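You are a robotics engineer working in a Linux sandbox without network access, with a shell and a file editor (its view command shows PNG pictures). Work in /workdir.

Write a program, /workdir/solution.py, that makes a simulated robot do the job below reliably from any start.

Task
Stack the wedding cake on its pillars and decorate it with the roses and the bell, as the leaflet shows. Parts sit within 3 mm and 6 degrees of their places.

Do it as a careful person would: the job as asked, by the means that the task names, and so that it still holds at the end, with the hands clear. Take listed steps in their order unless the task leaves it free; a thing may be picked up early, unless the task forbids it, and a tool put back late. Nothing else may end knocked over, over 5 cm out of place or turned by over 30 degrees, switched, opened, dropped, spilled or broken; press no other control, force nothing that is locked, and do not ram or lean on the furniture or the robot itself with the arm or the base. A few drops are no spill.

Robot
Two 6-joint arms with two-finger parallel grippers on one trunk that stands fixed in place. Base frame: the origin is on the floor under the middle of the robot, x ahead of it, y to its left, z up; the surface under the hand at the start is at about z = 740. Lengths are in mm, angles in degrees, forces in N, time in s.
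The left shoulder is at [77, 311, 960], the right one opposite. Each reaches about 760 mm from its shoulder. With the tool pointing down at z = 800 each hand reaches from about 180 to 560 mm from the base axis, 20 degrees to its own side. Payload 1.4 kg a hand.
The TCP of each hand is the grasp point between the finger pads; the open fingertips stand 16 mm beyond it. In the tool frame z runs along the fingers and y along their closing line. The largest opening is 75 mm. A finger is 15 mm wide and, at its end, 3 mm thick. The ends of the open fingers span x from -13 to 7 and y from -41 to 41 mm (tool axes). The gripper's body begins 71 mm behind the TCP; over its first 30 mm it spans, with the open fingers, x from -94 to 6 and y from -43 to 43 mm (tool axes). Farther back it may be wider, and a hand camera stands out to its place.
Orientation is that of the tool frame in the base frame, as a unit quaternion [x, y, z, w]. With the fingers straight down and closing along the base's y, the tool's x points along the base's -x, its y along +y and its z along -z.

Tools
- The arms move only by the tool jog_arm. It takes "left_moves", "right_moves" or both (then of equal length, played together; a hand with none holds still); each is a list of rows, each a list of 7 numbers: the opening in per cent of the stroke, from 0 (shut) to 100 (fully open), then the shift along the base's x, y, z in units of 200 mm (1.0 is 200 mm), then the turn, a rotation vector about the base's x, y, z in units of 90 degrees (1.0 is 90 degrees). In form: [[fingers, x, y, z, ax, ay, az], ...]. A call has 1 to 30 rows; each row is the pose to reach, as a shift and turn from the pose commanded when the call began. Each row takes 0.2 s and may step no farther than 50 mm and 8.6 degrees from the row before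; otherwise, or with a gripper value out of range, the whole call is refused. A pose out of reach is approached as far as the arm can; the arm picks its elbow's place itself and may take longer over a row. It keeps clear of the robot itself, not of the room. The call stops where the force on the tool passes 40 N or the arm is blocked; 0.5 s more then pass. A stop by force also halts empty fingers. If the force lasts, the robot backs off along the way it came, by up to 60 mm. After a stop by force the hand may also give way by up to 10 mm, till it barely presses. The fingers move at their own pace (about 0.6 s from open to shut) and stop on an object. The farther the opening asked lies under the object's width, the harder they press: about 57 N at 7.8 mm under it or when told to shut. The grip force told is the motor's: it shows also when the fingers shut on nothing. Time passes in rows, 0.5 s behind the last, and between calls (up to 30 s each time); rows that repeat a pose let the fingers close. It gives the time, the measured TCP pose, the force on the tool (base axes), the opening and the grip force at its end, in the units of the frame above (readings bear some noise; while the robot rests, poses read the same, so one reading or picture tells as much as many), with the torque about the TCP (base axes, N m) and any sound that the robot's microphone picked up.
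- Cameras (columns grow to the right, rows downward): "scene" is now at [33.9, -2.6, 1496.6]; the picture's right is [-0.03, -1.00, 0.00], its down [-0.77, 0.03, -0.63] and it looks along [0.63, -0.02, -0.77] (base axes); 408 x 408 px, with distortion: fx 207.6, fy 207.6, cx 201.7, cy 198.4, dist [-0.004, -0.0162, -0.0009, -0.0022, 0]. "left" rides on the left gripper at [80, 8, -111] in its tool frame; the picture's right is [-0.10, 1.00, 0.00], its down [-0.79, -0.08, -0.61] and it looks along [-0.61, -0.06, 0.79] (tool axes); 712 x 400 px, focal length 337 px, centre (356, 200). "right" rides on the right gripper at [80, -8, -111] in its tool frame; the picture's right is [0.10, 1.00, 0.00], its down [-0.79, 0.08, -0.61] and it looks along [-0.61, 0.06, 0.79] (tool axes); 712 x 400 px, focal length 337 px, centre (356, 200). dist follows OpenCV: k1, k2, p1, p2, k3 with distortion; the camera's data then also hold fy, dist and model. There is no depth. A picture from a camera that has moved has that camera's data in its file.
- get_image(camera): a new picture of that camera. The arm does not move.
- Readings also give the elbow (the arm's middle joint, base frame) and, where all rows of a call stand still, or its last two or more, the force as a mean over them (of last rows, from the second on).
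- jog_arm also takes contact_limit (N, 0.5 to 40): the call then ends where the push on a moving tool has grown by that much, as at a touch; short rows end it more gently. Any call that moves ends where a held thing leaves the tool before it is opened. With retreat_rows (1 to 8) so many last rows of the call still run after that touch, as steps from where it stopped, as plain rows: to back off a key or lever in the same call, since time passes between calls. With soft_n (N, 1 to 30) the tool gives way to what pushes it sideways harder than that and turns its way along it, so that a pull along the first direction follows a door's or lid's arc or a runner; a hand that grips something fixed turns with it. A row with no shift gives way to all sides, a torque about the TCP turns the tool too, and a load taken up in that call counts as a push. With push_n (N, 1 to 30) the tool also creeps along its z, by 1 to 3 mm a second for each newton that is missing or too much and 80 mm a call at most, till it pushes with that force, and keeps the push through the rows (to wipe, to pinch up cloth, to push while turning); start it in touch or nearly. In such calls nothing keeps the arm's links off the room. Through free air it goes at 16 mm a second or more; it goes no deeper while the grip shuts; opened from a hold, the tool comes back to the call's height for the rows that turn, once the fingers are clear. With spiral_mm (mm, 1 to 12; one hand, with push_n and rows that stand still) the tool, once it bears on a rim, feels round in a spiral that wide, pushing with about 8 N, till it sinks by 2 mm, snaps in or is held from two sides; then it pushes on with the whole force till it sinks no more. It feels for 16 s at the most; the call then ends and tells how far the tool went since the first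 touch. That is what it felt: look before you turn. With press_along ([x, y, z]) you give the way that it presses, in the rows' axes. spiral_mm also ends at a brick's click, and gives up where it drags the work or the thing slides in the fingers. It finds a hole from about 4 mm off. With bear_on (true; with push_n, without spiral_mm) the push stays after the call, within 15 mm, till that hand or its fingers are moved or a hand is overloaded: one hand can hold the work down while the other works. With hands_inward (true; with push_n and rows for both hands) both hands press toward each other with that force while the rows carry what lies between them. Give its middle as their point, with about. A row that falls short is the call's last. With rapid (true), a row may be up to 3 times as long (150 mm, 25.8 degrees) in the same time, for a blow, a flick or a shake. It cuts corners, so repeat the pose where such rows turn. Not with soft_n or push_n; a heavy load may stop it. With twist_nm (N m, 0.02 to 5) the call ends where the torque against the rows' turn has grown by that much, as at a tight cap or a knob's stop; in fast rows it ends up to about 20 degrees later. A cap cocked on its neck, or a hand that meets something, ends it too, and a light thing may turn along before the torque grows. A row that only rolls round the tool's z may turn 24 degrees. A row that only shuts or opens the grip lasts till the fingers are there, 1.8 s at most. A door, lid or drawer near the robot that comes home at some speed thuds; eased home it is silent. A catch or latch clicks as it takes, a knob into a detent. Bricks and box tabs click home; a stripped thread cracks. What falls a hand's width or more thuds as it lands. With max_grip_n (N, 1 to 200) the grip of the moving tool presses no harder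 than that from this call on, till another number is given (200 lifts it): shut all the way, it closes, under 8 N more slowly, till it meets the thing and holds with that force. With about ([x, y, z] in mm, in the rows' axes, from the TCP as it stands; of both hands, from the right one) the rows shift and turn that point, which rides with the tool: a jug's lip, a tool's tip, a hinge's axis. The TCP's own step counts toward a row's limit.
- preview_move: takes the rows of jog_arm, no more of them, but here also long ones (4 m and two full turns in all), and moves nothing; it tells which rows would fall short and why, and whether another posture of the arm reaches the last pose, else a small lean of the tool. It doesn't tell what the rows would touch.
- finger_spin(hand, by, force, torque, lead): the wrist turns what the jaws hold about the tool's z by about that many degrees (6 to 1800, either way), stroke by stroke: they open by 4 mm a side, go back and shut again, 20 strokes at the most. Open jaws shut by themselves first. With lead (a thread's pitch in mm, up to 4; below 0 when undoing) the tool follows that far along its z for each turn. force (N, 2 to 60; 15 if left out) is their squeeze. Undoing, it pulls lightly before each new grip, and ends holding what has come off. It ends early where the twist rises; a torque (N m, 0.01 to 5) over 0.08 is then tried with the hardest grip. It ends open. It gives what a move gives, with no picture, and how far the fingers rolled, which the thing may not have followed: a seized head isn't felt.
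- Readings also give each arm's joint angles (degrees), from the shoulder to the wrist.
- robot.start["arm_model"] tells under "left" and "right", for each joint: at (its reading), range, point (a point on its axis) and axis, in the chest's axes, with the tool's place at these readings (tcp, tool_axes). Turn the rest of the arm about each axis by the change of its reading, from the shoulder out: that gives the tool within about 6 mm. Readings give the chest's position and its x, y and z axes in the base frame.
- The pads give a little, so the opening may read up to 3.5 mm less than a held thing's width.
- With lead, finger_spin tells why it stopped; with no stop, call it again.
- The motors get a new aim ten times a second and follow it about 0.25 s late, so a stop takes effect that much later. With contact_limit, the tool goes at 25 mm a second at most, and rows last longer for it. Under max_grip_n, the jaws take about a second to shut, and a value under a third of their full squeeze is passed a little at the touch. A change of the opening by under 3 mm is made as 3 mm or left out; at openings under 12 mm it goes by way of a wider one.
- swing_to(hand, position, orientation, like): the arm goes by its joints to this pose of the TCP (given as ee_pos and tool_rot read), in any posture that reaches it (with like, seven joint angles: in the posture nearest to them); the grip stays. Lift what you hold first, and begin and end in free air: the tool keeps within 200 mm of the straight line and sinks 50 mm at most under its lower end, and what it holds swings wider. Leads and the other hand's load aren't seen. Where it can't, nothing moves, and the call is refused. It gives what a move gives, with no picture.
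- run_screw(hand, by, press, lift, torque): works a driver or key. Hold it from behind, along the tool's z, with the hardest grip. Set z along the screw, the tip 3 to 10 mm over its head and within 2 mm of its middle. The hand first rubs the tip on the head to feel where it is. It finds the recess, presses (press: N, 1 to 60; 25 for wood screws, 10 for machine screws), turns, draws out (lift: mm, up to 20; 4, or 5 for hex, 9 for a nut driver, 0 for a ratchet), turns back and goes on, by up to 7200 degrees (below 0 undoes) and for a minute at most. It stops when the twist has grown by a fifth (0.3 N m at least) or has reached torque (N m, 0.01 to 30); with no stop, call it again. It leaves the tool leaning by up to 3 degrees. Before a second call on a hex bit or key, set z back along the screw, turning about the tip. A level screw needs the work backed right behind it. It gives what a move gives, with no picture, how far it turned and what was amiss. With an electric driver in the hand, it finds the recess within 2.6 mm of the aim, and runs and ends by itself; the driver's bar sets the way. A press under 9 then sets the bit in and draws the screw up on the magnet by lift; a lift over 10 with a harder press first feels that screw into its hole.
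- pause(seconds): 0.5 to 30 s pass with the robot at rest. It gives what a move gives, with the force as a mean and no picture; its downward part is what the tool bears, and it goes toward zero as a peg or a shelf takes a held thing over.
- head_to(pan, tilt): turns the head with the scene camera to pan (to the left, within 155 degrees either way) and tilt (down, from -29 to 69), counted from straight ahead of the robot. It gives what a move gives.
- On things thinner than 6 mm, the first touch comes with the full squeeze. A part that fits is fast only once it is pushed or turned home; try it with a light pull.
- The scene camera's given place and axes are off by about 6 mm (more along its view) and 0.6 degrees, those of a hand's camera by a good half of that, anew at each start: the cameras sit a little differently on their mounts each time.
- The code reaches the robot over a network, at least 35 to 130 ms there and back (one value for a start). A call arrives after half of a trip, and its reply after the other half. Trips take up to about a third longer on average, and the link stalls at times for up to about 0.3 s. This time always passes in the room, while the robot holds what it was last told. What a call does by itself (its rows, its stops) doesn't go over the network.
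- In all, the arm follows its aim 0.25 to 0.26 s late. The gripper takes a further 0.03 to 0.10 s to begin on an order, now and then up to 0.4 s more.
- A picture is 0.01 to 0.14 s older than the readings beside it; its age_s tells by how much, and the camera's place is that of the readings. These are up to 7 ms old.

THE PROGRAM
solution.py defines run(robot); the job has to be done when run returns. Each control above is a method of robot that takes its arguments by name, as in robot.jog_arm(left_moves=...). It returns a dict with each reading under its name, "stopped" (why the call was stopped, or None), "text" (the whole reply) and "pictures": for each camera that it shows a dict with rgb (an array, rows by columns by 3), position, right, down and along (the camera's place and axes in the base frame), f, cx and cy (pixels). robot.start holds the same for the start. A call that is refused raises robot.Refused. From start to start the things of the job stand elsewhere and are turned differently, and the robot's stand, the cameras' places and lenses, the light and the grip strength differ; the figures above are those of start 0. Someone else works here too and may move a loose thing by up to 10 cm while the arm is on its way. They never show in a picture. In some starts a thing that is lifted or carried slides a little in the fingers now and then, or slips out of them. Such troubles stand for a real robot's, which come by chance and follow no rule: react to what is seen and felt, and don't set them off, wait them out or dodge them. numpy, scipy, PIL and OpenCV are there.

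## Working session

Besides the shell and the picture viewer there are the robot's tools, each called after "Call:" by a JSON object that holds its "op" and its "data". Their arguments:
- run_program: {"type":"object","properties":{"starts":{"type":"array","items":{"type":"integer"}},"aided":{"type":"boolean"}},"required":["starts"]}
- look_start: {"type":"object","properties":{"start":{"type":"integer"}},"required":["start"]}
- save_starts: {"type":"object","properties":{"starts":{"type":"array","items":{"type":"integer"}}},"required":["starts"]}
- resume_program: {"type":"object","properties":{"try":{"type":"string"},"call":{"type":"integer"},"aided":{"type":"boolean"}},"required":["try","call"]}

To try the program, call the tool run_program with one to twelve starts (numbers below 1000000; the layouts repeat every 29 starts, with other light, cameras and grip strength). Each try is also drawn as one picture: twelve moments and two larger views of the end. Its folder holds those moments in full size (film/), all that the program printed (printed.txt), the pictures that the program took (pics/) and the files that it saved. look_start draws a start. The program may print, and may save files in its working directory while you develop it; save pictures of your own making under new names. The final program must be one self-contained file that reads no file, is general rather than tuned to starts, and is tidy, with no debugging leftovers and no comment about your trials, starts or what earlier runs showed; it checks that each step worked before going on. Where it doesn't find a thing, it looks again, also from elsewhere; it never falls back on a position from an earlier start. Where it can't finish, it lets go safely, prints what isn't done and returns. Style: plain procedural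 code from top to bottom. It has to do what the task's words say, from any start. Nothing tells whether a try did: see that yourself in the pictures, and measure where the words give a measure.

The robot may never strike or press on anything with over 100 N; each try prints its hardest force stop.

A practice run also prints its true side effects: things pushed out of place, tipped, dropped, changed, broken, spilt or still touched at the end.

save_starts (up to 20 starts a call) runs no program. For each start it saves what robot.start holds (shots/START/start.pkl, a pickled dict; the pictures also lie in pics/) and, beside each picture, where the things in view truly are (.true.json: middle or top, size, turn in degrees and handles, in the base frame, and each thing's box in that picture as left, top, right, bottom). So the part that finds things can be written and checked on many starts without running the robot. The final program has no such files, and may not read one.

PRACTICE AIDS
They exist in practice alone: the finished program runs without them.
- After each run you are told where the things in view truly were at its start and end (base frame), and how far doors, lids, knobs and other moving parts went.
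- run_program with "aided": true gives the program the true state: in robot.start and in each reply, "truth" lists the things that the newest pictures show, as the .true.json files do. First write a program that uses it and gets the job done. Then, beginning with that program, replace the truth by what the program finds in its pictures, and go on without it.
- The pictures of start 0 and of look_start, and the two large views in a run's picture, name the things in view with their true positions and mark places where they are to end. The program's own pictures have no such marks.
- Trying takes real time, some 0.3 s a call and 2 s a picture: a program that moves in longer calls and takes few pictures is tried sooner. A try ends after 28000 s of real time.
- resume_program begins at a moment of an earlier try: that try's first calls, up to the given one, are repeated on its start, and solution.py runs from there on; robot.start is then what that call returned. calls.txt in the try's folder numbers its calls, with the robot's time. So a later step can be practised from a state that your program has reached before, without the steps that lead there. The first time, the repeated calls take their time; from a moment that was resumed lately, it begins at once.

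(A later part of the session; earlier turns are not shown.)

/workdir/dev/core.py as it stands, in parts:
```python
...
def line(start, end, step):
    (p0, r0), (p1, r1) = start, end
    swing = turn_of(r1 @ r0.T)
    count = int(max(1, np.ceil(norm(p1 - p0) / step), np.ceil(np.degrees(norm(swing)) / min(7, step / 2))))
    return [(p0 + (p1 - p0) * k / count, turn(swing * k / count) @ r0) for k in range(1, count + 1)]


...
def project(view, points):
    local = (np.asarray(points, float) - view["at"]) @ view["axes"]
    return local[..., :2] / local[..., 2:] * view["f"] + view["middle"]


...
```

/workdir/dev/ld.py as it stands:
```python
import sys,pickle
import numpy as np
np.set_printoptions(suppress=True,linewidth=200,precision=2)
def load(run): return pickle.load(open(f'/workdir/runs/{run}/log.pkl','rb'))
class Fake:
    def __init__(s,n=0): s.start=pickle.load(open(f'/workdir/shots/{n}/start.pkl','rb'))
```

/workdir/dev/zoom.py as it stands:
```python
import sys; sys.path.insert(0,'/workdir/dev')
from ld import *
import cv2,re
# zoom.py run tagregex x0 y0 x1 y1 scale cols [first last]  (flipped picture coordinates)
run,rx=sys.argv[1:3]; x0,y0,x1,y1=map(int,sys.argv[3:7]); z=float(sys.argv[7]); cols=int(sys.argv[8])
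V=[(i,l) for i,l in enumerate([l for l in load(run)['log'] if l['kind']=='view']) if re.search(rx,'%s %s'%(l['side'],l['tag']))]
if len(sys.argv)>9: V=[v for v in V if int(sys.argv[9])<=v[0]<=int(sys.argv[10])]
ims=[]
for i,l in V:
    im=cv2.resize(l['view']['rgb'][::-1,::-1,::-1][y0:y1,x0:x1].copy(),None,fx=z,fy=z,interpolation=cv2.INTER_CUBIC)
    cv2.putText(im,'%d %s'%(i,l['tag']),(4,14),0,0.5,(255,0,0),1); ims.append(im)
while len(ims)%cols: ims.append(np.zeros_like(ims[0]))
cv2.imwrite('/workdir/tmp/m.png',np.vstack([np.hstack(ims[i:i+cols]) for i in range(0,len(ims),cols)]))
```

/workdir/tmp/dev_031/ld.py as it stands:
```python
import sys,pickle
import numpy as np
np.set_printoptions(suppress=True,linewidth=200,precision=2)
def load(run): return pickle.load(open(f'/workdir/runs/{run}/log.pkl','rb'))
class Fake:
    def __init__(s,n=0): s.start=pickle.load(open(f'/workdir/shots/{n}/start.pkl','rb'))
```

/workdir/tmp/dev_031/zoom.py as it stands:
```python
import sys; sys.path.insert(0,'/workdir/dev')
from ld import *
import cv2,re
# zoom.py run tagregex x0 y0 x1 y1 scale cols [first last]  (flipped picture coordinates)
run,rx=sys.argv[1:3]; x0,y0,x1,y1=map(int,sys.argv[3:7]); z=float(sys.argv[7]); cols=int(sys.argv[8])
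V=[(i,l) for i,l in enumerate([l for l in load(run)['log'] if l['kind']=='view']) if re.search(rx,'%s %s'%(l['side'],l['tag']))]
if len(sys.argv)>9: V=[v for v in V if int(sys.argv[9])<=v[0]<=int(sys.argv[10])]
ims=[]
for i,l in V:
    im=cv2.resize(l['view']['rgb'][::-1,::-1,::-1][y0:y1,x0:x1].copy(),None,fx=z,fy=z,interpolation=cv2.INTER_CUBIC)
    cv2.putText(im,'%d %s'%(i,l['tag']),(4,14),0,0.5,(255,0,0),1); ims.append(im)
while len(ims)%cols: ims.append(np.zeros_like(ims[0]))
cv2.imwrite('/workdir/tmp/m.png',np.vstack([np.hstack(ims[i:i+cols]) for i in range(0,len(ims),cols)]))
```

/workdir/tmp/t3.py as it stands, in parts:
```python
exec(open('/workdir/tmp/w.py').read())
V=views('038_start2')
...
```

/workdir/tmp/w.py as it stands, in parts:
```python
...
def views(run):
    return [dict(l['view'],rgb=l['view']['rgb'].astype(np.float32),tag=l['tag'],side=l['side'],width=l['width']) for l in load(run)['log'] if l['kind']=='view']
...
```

Call:
{"op": "resume_program", "data": {"try": "041_start2", "call": 453, "aided": true}}

```text
start 2: the program ran to its end; ended at 838 s after 30 calls; force stops 0; side effects: wc top is still touched; picture: runs/042_start2/film.png
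truly, at the start (base frame, mm): bottom tier middle [386.0, -53.0, 778.0], turned -96.0 degrees; middle tier middle [417.0, 221.0, 773.0], turned -66.0 degrees; top tier middle [300.0, -270.0, 768.0], turned -53.0 degrees; bell topper middle [466.0, -411.0, 778.0], turned -91.0 degrees; tall pillar middle [631.0, 276.0, 793.0], turned -88.0 degrees; short pillar middle [577.0, 274.0, 788.0], turned -88.0 degrees; tall pillar middle [632.0, 224.0, 793.0], turned -88.0 degrees; short pillar middle [578.0, 222.0, 788.0], turned -88.0 degrees; tall pillar middle [633.0, 172.0, 793.0], turned -88.0 degrees; short pillar middle [579.0, 170.0, 788.0], turned -88.0 degrees; tall pillar middle [635.0, 120.0, 793.0], turned -88.0 degrees; short pillar middle [581.0, 118.0, 788.0], turned -88.0 degrees; rose pick middle [468.0, -351.0, 770.0], turned -91.0 degrees; rose pick middle [528.0, -352.0, 770.0], turned -91.0 degrees; rose pick middle [530.0, -232.0, 770.0], turned -91.0 degrees; rose pick middle [469.0, -291.0, 770.0], turned -91.0 degrees
truly, at the end (base frame, mm): bottom tier middle [386.0, -53.0, 778.0], turned -96.0 degrees; middle tier middle [386.0, -53.0, 888.0], turned -95.0 degrees; top tier middle [383.0, -62.0, 977.0], turned -54.0 degrees; bell topper middle [466.0, -411.0, 778.0], turned -91.0 degrees; short pillar middle [363.0, -72.0, 919.0], turned -79.0 degrees; short pillar middle [367.0, -30.0, 919.0], turned -68.0 degrees; short pillar middle [409.0, -34.0, 919.0], turned -74.0 degrees; short pillar middle [404.0, -77.0, 920.0], turned -84.0 degrees; rose pick middle [364.0, -129.0, 817.0], turned -63.0 degrees; rose pick middle [339.0, 12.0, 817.0], turned -61.0 degrees; rose pick middle [312.0, -23.0, 817.0], turned -78.0 degrees; rose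 pick middle [307.0, -66.0, 817.0], turned -42.0 degrees; rose pick middle [326.0, -106.0, 817.0], turned -111.0 degrees; rose pick middle [381.0, 27.0, 817.0], turned -1.0 degrees; pillar rack middle [604.0, 197.0, 765.0], turned -88.0 degrees; rose rack middle [498.0, -322.0, 755.0], turned -91.0 degrees
TEXT 454 
find top [np.int64(0)] [ 302.88 -265.81  796.  ] 0.0
find top [np.int64(0)] [ 303.01 -265.96  796.  ] 0.0
      TRUE ([300.0, -270.0, 768.0], -53.0, 0)
36 pick [-80, -70, -60, -50, 40, 50, 60, 70, 80, 90, 100] put [-30, -20, -10, 0, 10, 20, 30, 40, 50, 60, 70, 80, 90, 100, 110]
42 pick [-80, -70, -60, -50, 40, 50, 60, 70, 80, 90] put [-30, -20, -10, 0, 10, 20, 30, 40, 50, 60, 70, 80, 90, 100, 110]
48 pick [-70, -60, -50, 40, 50, 60, 70, 80, 90] put [-30, -20, -10, 0, 10, 20, 30, 40, 50, 60, 70, 80, 90, 100, 110]
50
 right true [ 302.9 -265.6  778.3] lag [0.9 0.3 1. ] [-0.3 -0.   0.1] F [-0.4  0.5  0.1] w 56.6 q [ -9.   6. 160. -11.  55. -51.]
      TRUE ([300.0, -270.0, 768.0], -53.0, 0)
      TRUE ([298.0, -271.0, 829.0], -53.0, 1)
MARK topup 472
      TRUE ([385.0, -53.0, 997.0], -54.0, 1)
      TRUE ([387.0, -51.0, 982.0], -53.0, 1)
 right true [386.4 -44.8 993.3] lag [-0.5 -3.1 -1. ] [-0.6  0.6 -0.1] F [0.8 0.4 0.2] w 56.6 q [ 34.   5. 103.  33.  79. -12.]
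STOP fell short
MARK topover 483
```

```bash
cd /workdir; python3 dev/zoom.py 042_start2 '.' 190 100 530 400 1.5 3 2 12
```

```text
(no output)
```

View /workdir/tmp/m.png

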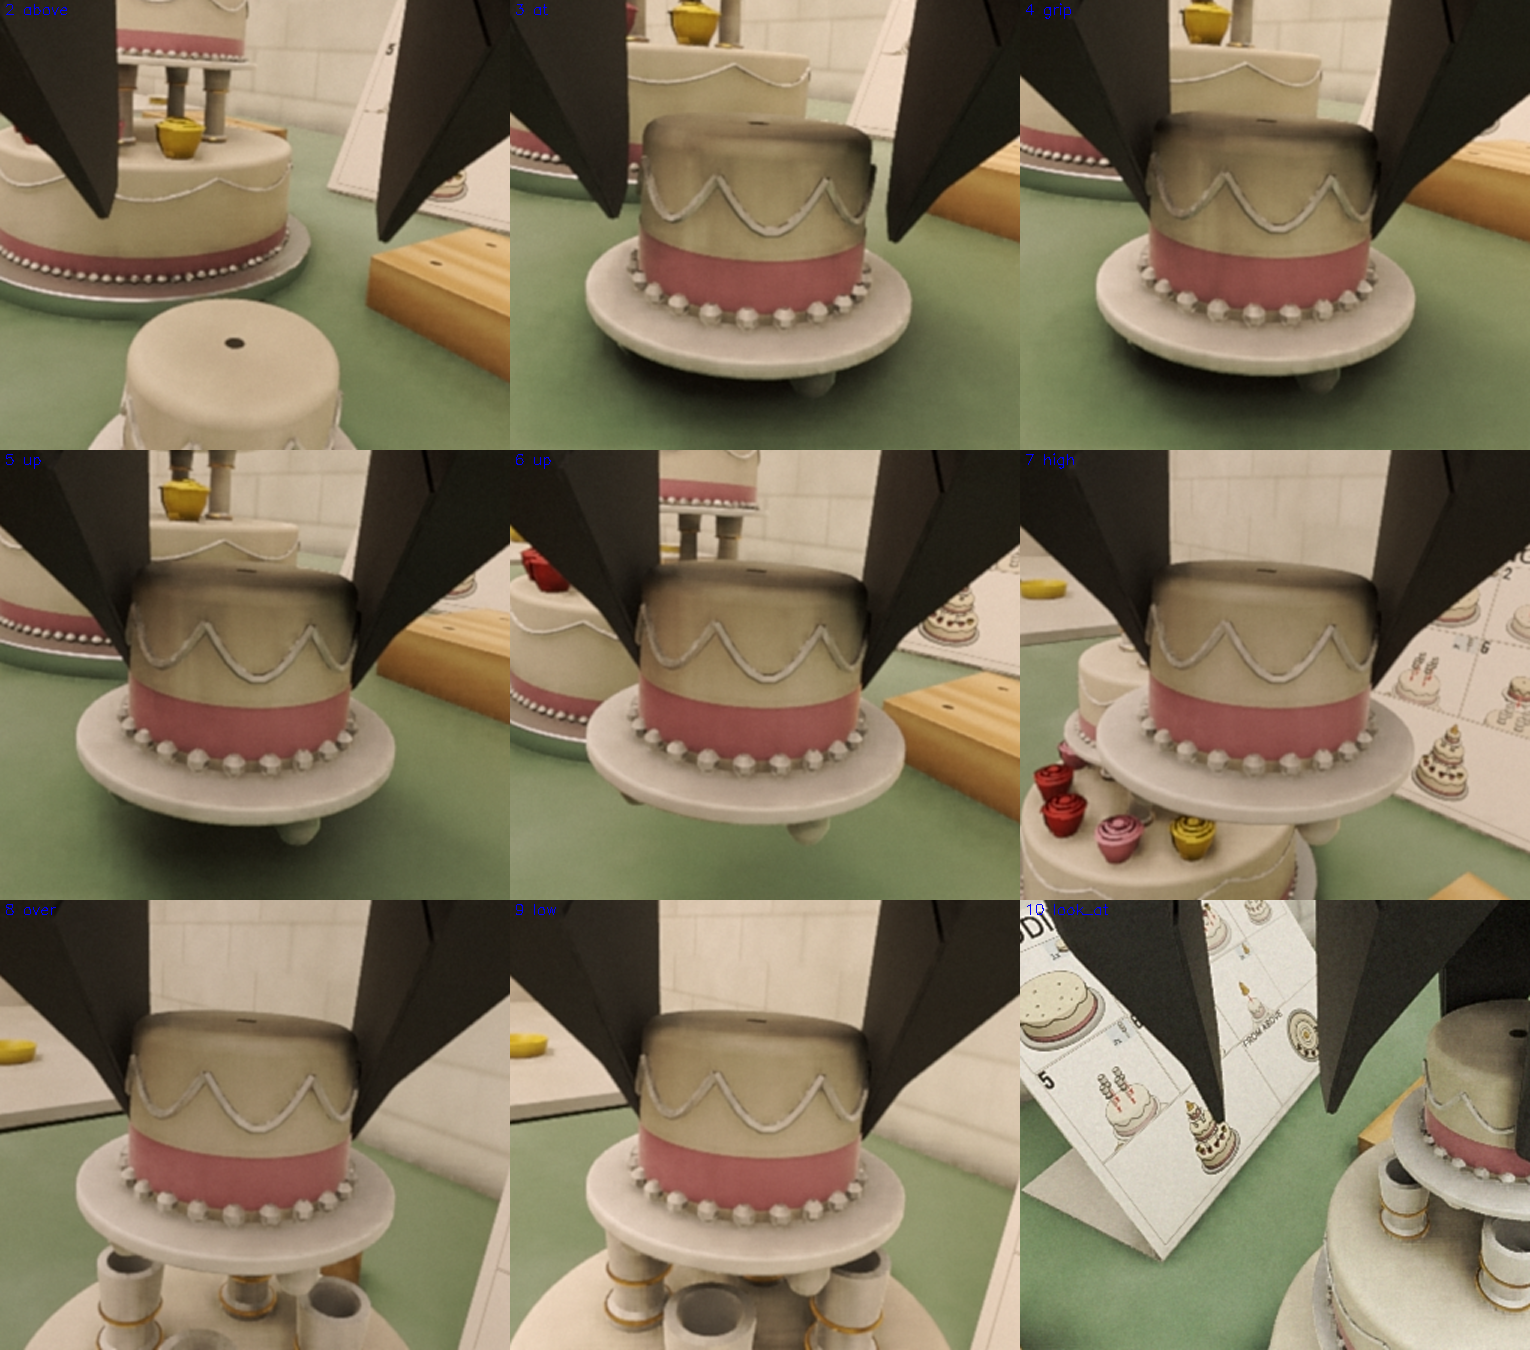

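```bash
cd /workdir; cat > tmp/t4.py <<'E'
exec(open('/workdir/tmp/w.py').read())
V=views('042_start2'); v=V[3]; c=np.array([303.0,-266,740]); ims=[]
for r in (30,30.8,42):
    a=np.radians(np.arange(150,310,.2)); z=np.arange(60,-2,-.1)
    P=c+np.dstack([np.outer(z*0+r,np.cos(a)),np.outer(z*0+r,np.sin(a)),np.outer(z,a*0+1)])
    im=cv2.remap(v['rgb'],project(v,P).astype(np.float32),None,cv2.INTER_CUBIC).clip(0,255).astype(np.uint8)[...,::-1].copy()
    for k in range(0,60,4): cv2.line(im,(0,600-k*10),(20,600-k*10),(255,0,0)); cv2.line(im,(390,600-k*10),(410,600-k*10),(255,0,0)); cv2.putText(im,str(k),(22,604-k*10),0,.4,(255,0,0))
    for k in range(150,310,10): cv2.line(im,((k-150)*5,0),((k-150)*5,20),(255,0,0)); cv2.putText(im,str(k),((k-150)*5-10,32),0,.4,(255,0,0))
    ims.append(im)
sc=[cv2.resize(cv2.imread(f'/workdir/shots/{n}/pics/000_scene.png')[170:300,90:310],(160,95),interpolation=cv2.INTER_AREA) for n in range(20)]
cv2.imwrite('/workdir/tmp/m.png',np.vstack([np.hstack([ims[0],ims[2]]),np.hstack(sc[:10]),np.hstack(sc[10:])]))
E
python3 tmp/t4.py
```

```text
(no output)
```

View /workdir/tmp/m.png

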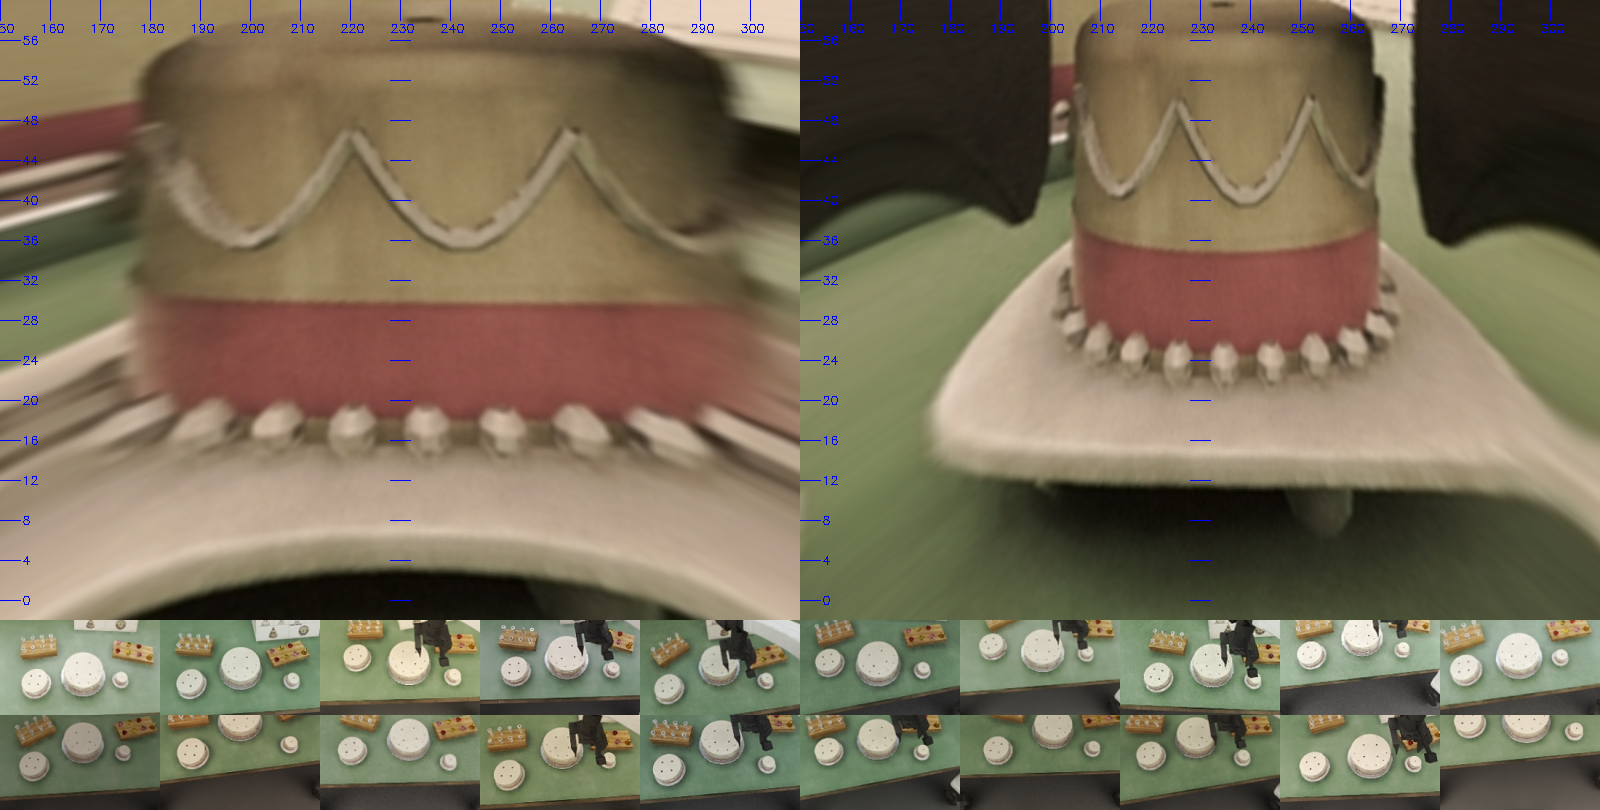

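```bash
cd /workdir/dev; wc -l *.py; cat mk.sh; cat core.py
```

```text
   34 an_back.py
   67 an_cal.py
   39 an_cal2.py
   22 an_n.py
   12 an_ramp.py
   42 an_tip.py
   49 cal.py
  349 core.py
   69 dbg.py
   42 geo.py
    6 ld.py
   32 lib0.py
   73 lib1.py
   32 main.py
   14 mont.py
  183 parts.py
  292 peg.py
   53 scene.py
  145 tier.py
   15 views.py
   43 vis.py
   13 zoom.py
 1626 total
#!/bin/bash
# mk.sh [run mark] < experiment
cd /workdir
cat ${PARTS:-dev/core.py dev/cal.py dev/parts.py dev/scene.py dev/peg.py dev/tier.py dev/main.py} dev/dbg.py > solution.py
if [ -n "$1" ]; then python3 -c "
import pickle,base64,sys
m=pickle.load(open('/workdir/runs/$1/log.pkl','rb'))['marks']['$2']
print('STATE=%r'%base64.b64encode(pickle.dumps(m)))
print('resume at call',m['call'],file=sys.stderr)" >> solution.py; fi
cat >> solution.py
import cv2
import numpy as np
from scipy.optimize import least_squares, minimize
from scipy.spatial.transform import Rotation

TABLE = 740.0
UP = np.array([0.0, 0.0, 1.0])
JOINTS = [0, 1, 3, 4, 5, 6]
FRICTION = np.radians([0.19, 0.34, 0.3, 0.28, 0.22, 0.2])
BACKLASH = 0.11
STIFFNESS = np.array([80.0, 80, 80, 10, 10, 10])
FINGER_TIP = np.array([5.8, 39.2, 14.6])
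BOTTOM_TOP = 816.5
PILLAR_HOLES = [(32.5, 32.5), (32.5, -32.5), (-32.5, -32.5), (-32.5, 32.5)]
ROSE_HOLES = [(-80 * np.cos(a), 80 * np.sin(a)) for a in np.radians([80, 48, 16, -16, -48, -80])]
BOTTOM_HOLES = np.array([(x, y, 0.0) for x, y in PILLAR_HOLES + ROSE_HOLES])
MIDDLE_HOLES = np.array([(x * 21.2 / 32.5, y * 21.2 / 32.5, 0.0) for x, y in PILLAR_HOLES])


class Failed(Exception):
    """A step could not be done."""


def turn(vector):
    return cv2.Rodrigues(np.asarray(vector, float))[0]


def turn_of(matrix):
    return Rotation.from_matrix(matrix).as_rotvec()


def spin(degrees):
    return turn([0, 0, np.radians(degrees)])


def tidy(matrix):
    u, _, vt = np.linalg.svd(matrix)
    return u @ vt


def attitude(heading, pitch, roll=0.0):
    """Tool axes: fingers down, swung forward by pitch, rolled about themselves, facing heading."""
    return spin(heading) @ turn([0, np.radians(180 - pitch), 0]) @ spin(roll)


def norm(vector):
    return float(np.linalg.norm(vector))


# ---------------------------------------------------------------- arm model

def new_arm(robot, side, world):
    model = robot.start["arm_model"][side]
    chest = np.array(robot.start["chest position"], float)
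    axes = np.array(model["axis"])[JOINTS]
    s = 1 if side == "left" else -1
    arm = {
        "robot": robot, "world": world, "side": side, "sign": s,
        "zero": np.radians(np.array(model["at"])[JOINTS]),
        "range": np.radians(np.array(model["range"])[JOINTS]),
        "points": np.array(model["point"])[JOINTS] + chest,
        "axes": axes / np.linalg.norm(axes, axis=1)[:, None],
        "tcp": np.array(model["tcp"]) + chest,
        "tool": tidy(np.array(model["tool_axes"]).T),
        "mount": np.array([80.5, 7.9 * s, -111.1]),
        "mount_axes": tidy(np.array([[-0.0975 * s, -0.787, -0.609], [0.995, -0.0768 * s, -0.0597 * s], [0, -0.612, 0.791]])),
        "lens": np.array([80.5, 7.9 * s, -111.1]),
        "errors": np.r_[np.zeros(6), 0, 0.05, 0, 0.45, 0.6, 0.4, BACKLASH, np.zeros(3)],
        "q": np.zeros(6), "slack": 0.0, "opening": 75.0, "sag": np.zeros(3), "push": np.zeros(6),
        "load": np.zeros((0, 4)), "white": np.ones(3, np.float32),
    }
    take_reading(arm, robot.start)
    arm["aim"] = arm["read"]
    return arm


def take_reading(arm, reply):
    side = arm["side"]
    arm["read"] = (np.array(reply[side + "_ee_pos"], float), Rotation.from_quat(reply[side + "_tool_rot"]).as_matrix())
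    rounded = np.radians(np.array(reply[side + "_joint angles"])[JOINTS])
    q = solve(arm, *arm["read"], rounded, margin=-9)
    q = rounded if q is None else q
    arm["slack"] = float(np.clip(arm["slack"] + np.degrees(q[0] - arm["q"][0]) / arm["errors"][12], -1, 1))
    arm["q"] = q
    arm["width"] = reply[side + "_width"]
    arm["force"] = np.array(reply[side + "_force"], float)


def chain(arm, q):
    """Tool place and axes, and each joint's axis and point, at joint angles q."""
    rot, shift, axes, points = np.eye(3), np.zeros(3), [], []
    for axis, point, angle in zip(arm["axes"], arm["points"], q - arm["zero"]):
        axes.append(rot @ axis)
        points.append(rot @ point + shift)
        step = turn(axis * angle)
        shift = rot @ (point - step @ point) + shift
        rot = rot @ step
    return rot @ arm["tcp"] + shift, rot @ arm["tool"], np.array(axes), np.array(points)


def solve(arm, place, rot, start=None, margin=2.5):
    """Joint angles for a tool pose, or None where it is out of reach."""
    q = (arm["q"] if start is None else start).copy()
    low, high = arm["range"][:, 0] + np.radians(margin), arm["range"][:, 1] - np.radians(margin)
    for _ in range(50):
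        p, r, axes, points = chain(arm, q)
        miss = np.r_[place - p, 200 * turn_of(rot @ r.T)]
        if norm(miss) < 0.05:
            return q
        jac = np.vstack([np.cross(axes, p - points).T, 200 * axes.T])
        step = np.linalg.solve(jac.T @ jac + 25 * np.eye(6), jac.T @ miss)
        q = np.clip(q + step * min(1, 0.4 / np.abs(step).max()), low, high)
    return None


def effort(arm, q):
    """The joints' torques (N m) for the force and the moment (N mm) with which the tool is meant to push."""
    p, _, axes, points = chain(arm, q)
    return (np.cross(axes, p - points) @ arm["push"][:3] + axes @ arm["push"][3:]) / 1000


def error_terms(arm, q):
    """How the joints' offsets, their flex under load and the first joint's backlash shift and turn the tool."""
    p, r, axes, points = chain(arm, q)
    masses = [(1.5, (points[1] + points[2]) / 2), (1.0, (points[2] + points[3]) / 2),
              (0.45, points[4]), (0.4, points[5]), (0.75, p + r @ [-35, 0, -95])]
    torque = np.array([sum(axes[i] @ np.cross(at - points[i], -0.00981 * kg * UP) for kg, at in masses[max(i - 1, 0):])
                       for i in range(6)])
    jac = np.radians(np.vstack([np.cross(axes, p - points).T, axes.T]))
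    return np.c_[jac, jac * (torque - effort(arm, q)), -jac[:, 0] * arm["slack"]]


def true_pose(arm, read=None, terms=None, errors=None):
    place, rot = arm["read"] if read is None else read
    terms = error_terms(arm, arm["q"]) if terms is None else terms
    off = terms @ (arm["errors"] if errors is None else errors)[:13]
    return place + off[:3], turn(off[3:]) @ rot


def to_reading(arm, place, rot):
    """The reading, and its joint angles, at which the tool truly has this pose."""
    q = solve(arm, place, rot, margin=0)
    if q is None:
        return None
    off = error_terms(arm, q) @ arm["errors"][:13]
    place, rot = place - off[:3], turn(-off[3:]) @ rot
    q = solve(arm, place, rot, q)
    return None if q is None else (place, rot, q)


# ---------------------------------------------------------------- moving

def play_together(arms, paths, **options):
    """Send each tool through its poses, one a row. Returns why they stopped, or None."""
    for first in range(0, len(paths[0]), 30):
        parts = [path[first:first + 30] for path in paths]
        moves = {}
        for arm, part in zip(arms, parts):
            place, rot = arm["aim"]
            rows = [[arm["opening"] / 0.75, *((p - place) / 200), *(turn_of(r @ rot.T) / (np.pi / 2))] for p, r in part]
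            moves[arm["side"] + "_moves"] = np.array(rows).tolist()
        reply = arms[0]["robot"].jog_arm(**moves, **options)
        for arm, part in zip(arms, parts):
            take_reading(arm, reply)
            arm["aim"] = part[-1]
        if reply["stopped"] or any(norm(arm["aim"][0] - arm["read"][0]) > 40 + 10 * norm(arm["push"][:3]) for arm in arms):
            for arm in arms:
                arm["aim"] = arm["read"]
            return reply["stopped"] or "fell short"
    return None


def play(arm, poses, **options):
    return play_together([arm], [poses], **options)


def line(start, end, step):
    (p0, r0), (p1, r1) = start, end
    swing = turn_of(r1 @ r0.T)
    count = int(max(1, np.ceil(norm(p1 - p0) / step), np.ceil(np.degrees(norm(swing)) / min(7, step / 2))))
    return [(p0 + (p1 - p0) * k / count, turn(swing * k / count) @ r0) for k in range(1, count + 1)]


def route(arm, goal, extra):
    """Joint angles on the way to goal that keep extra above the higher end for most of the way."""
    ends, way = [chain(arm, q)[0][2] for q in (arm["q"], goal)], []
    wait = min(0.25, extra / 100)
    for share in np.linspace(0, 1, 61)[1:-1]:
        q = arm["q"] + (goal - arm["q"]) * np.sin(np.clip((share - wait) / (1 - 2 * wait), 0, 1) * np.pi / 2) ** 2
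        place, rot = chain(arm, q)[:2]
        rise = np.interp(share, [0, 0.3, 0.7, 1], [ends[0], max(ends) + extra, max(ends) + extra, ends[1]]) - place[2]
        lifted = (solve(arm, place + lift * UP, rot, q) for lift in np.arange(rise, 0, -8))
        way.append(next((found for found in lifted if found is not None), q))
    return way + [goal]


def travel(arm, place, rot):
    """Move by the joints to a true pose, over whatever stands in the way."""
    goal = to_reading(arm, np.asarray(place, float), rot)
    if goal is None:
        raise Failed("the %s arm cannot reach %s" % (arm["side"], np.round(place)))
    posts, ways = posts_of(arm["world"]), []
    enough = min([16] + [clearance(arm, q, arm["opening"], posts) for q in (arm["q"], goal[2])]) - 1
    for extra in (0, 12, 30, 60):
        way = route(arm, goal[2], extra)
        ways.append((min(clearance(arm, q, arm["opening"], posts) for q in way), way))
        if ways[-1][0] > enough:
            break
    if len(ways) > 1: print("route", [round(w[0]) for w in ways], round(enough))
    poses = [arm["aim"]]
    for share, q in zip(np.linspace(0, 1, 60), max(ways, key=lambda item: item[0])[1]):
        place, rot = chain(arm, q)[:2]
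        step = min(36, 10 + 120 * share, 130 - 120 * share)
        if share == 1 or norm(place - poses[-1][0]) > step or np.degrees(norm(turn_of(rot @ poses[-1][1].T))) > 5:
            poses += line(poses[-1], (place, rot), 48)
    return play(arm, poses[1:] + poses[-1:] * 5)


def guided(arm, poses, pushes=None):
    """Aims that bring the tool through true poses in spite of the joints' friction, pushing at each as told."""
    last, aims = arm["q"], []
    for (place, rot), arm["push"] in zip(poses, pushes or [np.zeros(6)] * len(poses)):
        goal = to_reading(arm, place, rot)
        if goal is None:
            raise Failed("the %s arm cannot reach %s" % (arm["side"], np.round(place)))
        q = goal[2]
        way = np.clip((q - last) / np.radians(0.02) + (q - arm["q"]) / np.radians(5), -1, 1)
        lead = FRICTION * way + effort(arm, q) / STIFFNESS
        lead[0] += np.radians(arm["errors"][12]) * (way[0] - arm["slack"])
        last = q
        aims += line(aims[-1] if aims else arm["aim"], chain(arm, q + lead)[:2], 45)
    return aims + aims[-1:]


def glide(arm, *stops, step=12.0, learn=0.6):
    """Straight, exact moves through true poses. Returns what is left of the way, and allows for that share of it from now on."""
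    poses = [true_pose(arm)]
    for stop in stops:
        poses += line(poses[-1], stop, step)
    stopped = play(arm, guided(arm, [(place + arm["sag"], rot) for place, rot in poses[1:]]))
    place, rot = true_pose(arm)
    left = stops[-1][0] - place + (stops[-1][1] - rot) @ [15, 0, 50]
    if not stopped:
        arm["sag"] = np.clip(arm["sag"] + learn * left * [1, 1, 0.5], -5, 5)
    return left


def set_fingers(arm, opening, rows=3, **options):
    arm["opening"] = opening
    return play(arm, [arm["aim"]] * rows, **options)


# ---------------------------------------------------------------- cameras

def look(arm):
    """A picture of the hand's camera with the true poses of tool and camera."""
    picture = arm["robot"].get_image(camera=arm["side"])["pictures"][arm["side"]]
    rot = tidy(np.c_[picture["right"], picture["down"], picture["along"]]) @ arm["mount_axes"].T
    view = {"rgb": picture["rgb"].astype(np.float32), "f": picture["f"], "white": arm["white"],
            "middle": np.array([picture["cx"], picture["cy"]]) - 0.5,
            "read": (picture["position"] - rot @ arm["mount"], rot), "terms": error_terms(arm, arm["q"])}
    return placed(arm, view, arm["errors"])


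def placed(arm, view, errors):
    place, rot = true_pose(arm, view["read"], view["terms"], errors)
    return dict(view, tool=(place, rot), at=place + rot @ arm["lens"], axes=rot @ arm["mount_axes"] @ turn(np.radians(errors[13:])))


def project(view, points):
    local = (np.asarray(points, float) - view["at"]) @ view["axes"]
    return local[..., :2] / local[..., 2:] * view["f"] + view["middle"]


def rays(view, pixels):
    flat = (np.asarray(pixels, float) - view["middle"]) / view["f"]
    return np.concatenate([flat, np.ones_like(flat[..., :1])], axis=-1) @ view["axes"].T


def on_level(view, pixels, height):
    ray = rays(view, pixels)
    return view["at"] + ray * (height - view["at"][2]) / ray[..., 2:]


def dark_spots(view):
    """Middles of small dark spots on an even, bright ground."""
    grey = view["rgb"].mean(2)
    ground = cv2.morphologyEx(cv2.GaussianBlur(grey, (0, 0), 1), cv2.MORPH_CLOSE, np.ones((33, 33)))
    count, labels, boxes, _ = cv2.connectedComponentsWithStats((grey < 0.72 * ground).astype(np.uint8))
    spots = []
    for i in range(1, count):
        x, y, w, h, area = boxes[i]
        if area < max(10, 0.55 * w * h) or max(w, h) > 32 or min(x, y) < 5 or x + w + 5 > grey.shape[1] or y + h + 5 > grey.shape[0]:
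            continue
        window = np.s_[y - 5:y + h + 5, x - 5:x + w + 5]
        spot = (labels[window] == i).astype(np.uint8)
        ring = grey[window][cv2.dilate(spot, np.ones((9, 9))) > cv2.dilate(spot, np.ones((5, 5)))]
        if ring.mean() < 110 or ring.std() > 0.06 * ring.mean():
            continue
        weight = np.clip((0.85 - grey[window] / ring.mean()) / 0.25, 0, 1) * cv2.dilate(spot, np.ones((5, 5)))
        moments = cv2.moments(weight.astype(np.float32))
        if moments["m00"] > 6:
            spots.append((x - 5 + moments["m10"] / moments["m00"], y - 5 + moments["m01"] / moments["m00"]))
    return np.array(spots).reshape(-1, 2)


def match(found, pattern, near, yaw, reach, swing, slack=3.5):
    """Pair found points (x, y) with a rigid pattern lying near the given place and yaw. Returns the pairs' indices."""
    found, pattern = found[:, 0] + 1j * found[:, 1], pattern[:, 0] + 1j * pattern[:, 1]
    expected = np.exp(1j * np.radians(yaw))
    guesses = [(i, a, expected) for i in range(len(found)) for a in range(len(pattern))]
    guesses += [(i, a, (found[j] - found[i]) / (pattern[b] - pattern[a])) for i, a, _ in guesses
                for j in range(i) for b in range(len(pattern)) if b != a]
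    best, best_score = np.zeros((2, 0), int), 0
    for i, a, factor in guesses:
        middle = found[i] - factor * pattern[a]
        away, turned = abs(middle - complex(*near[:2])), abs(np.angle(factor / expected, deg=True))
        if abs(abs(factor) - 1) > 0.1 or away > reach or turned > swing:
            continue
        gaps = np.abs(found[:, None] - middle - factor * pattern)
        score = np.clip(1.5 - gaps.min(0) / slack, 0, 1).sum() - 0.2 * (away / reach + turned / swing)
        if score > best_score:
            paired = np.nonzero(gaps.min(0) < 1.5 * slack)[0]
            best, best_score = np.array([gaps.argmin(0)[paired], paired]), score
    return best


def finger_tips(bright):
    """Where the tips of the two open fingers show in a picture."""
    tips = []
    for left in (215, 395):
        window = bright[115:235, left:left + 105]
        _, labels = cv2.connectedComponents((window < np.percentile(window[-25:], 25) + 30).astype(np.uint8))
        rows, columns = np.nonzero(labels == np.bincount(labels[-1][labels[-1] > 0]).argmax())
        y, x = rows.min() + 115, int(round(columns[rows <= rows.min() + 1].mean())) + left
        patch = bright[y - 6:y + 12, x - 12:x + 13]
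        level = (np.median(patch[:4]) + np.median(patch[10:14, 11:14])) / 2
        rows, columns = np.nonzero(cv2.resize(patch, None, fx=8, fy=8, interpolation=cv2.INTER_CUBIC) < level)
        tips.append(((columns[:1024].mean() + 0.5) / 8 + x - 12.5, (rows[:1024].mean() + 0.5) / 8 + y - 6.5))
    return np.array(tips)


def find_lens(arm, views):
    """The camera's place on the gripper, from where it sees the open fingertips."""
    tips = finger_tips(np.median([view["rgb"].max(2) for view in views], axis=0))
    lines = rays(dict(views[0], axes=arm["mount_axes"]), tips)
    across = [np.eye(3) - np.outer(ray, ray) / (ray @ ray) for ray in lines]
    ends = [FINGER_TIP * [1, -1, 1], FINGER_TIP]
    arm["lens"] = np.linalg.solve(across[0] + across[1], across[0] @ ends[0] + across[1] @ ends[1])
```

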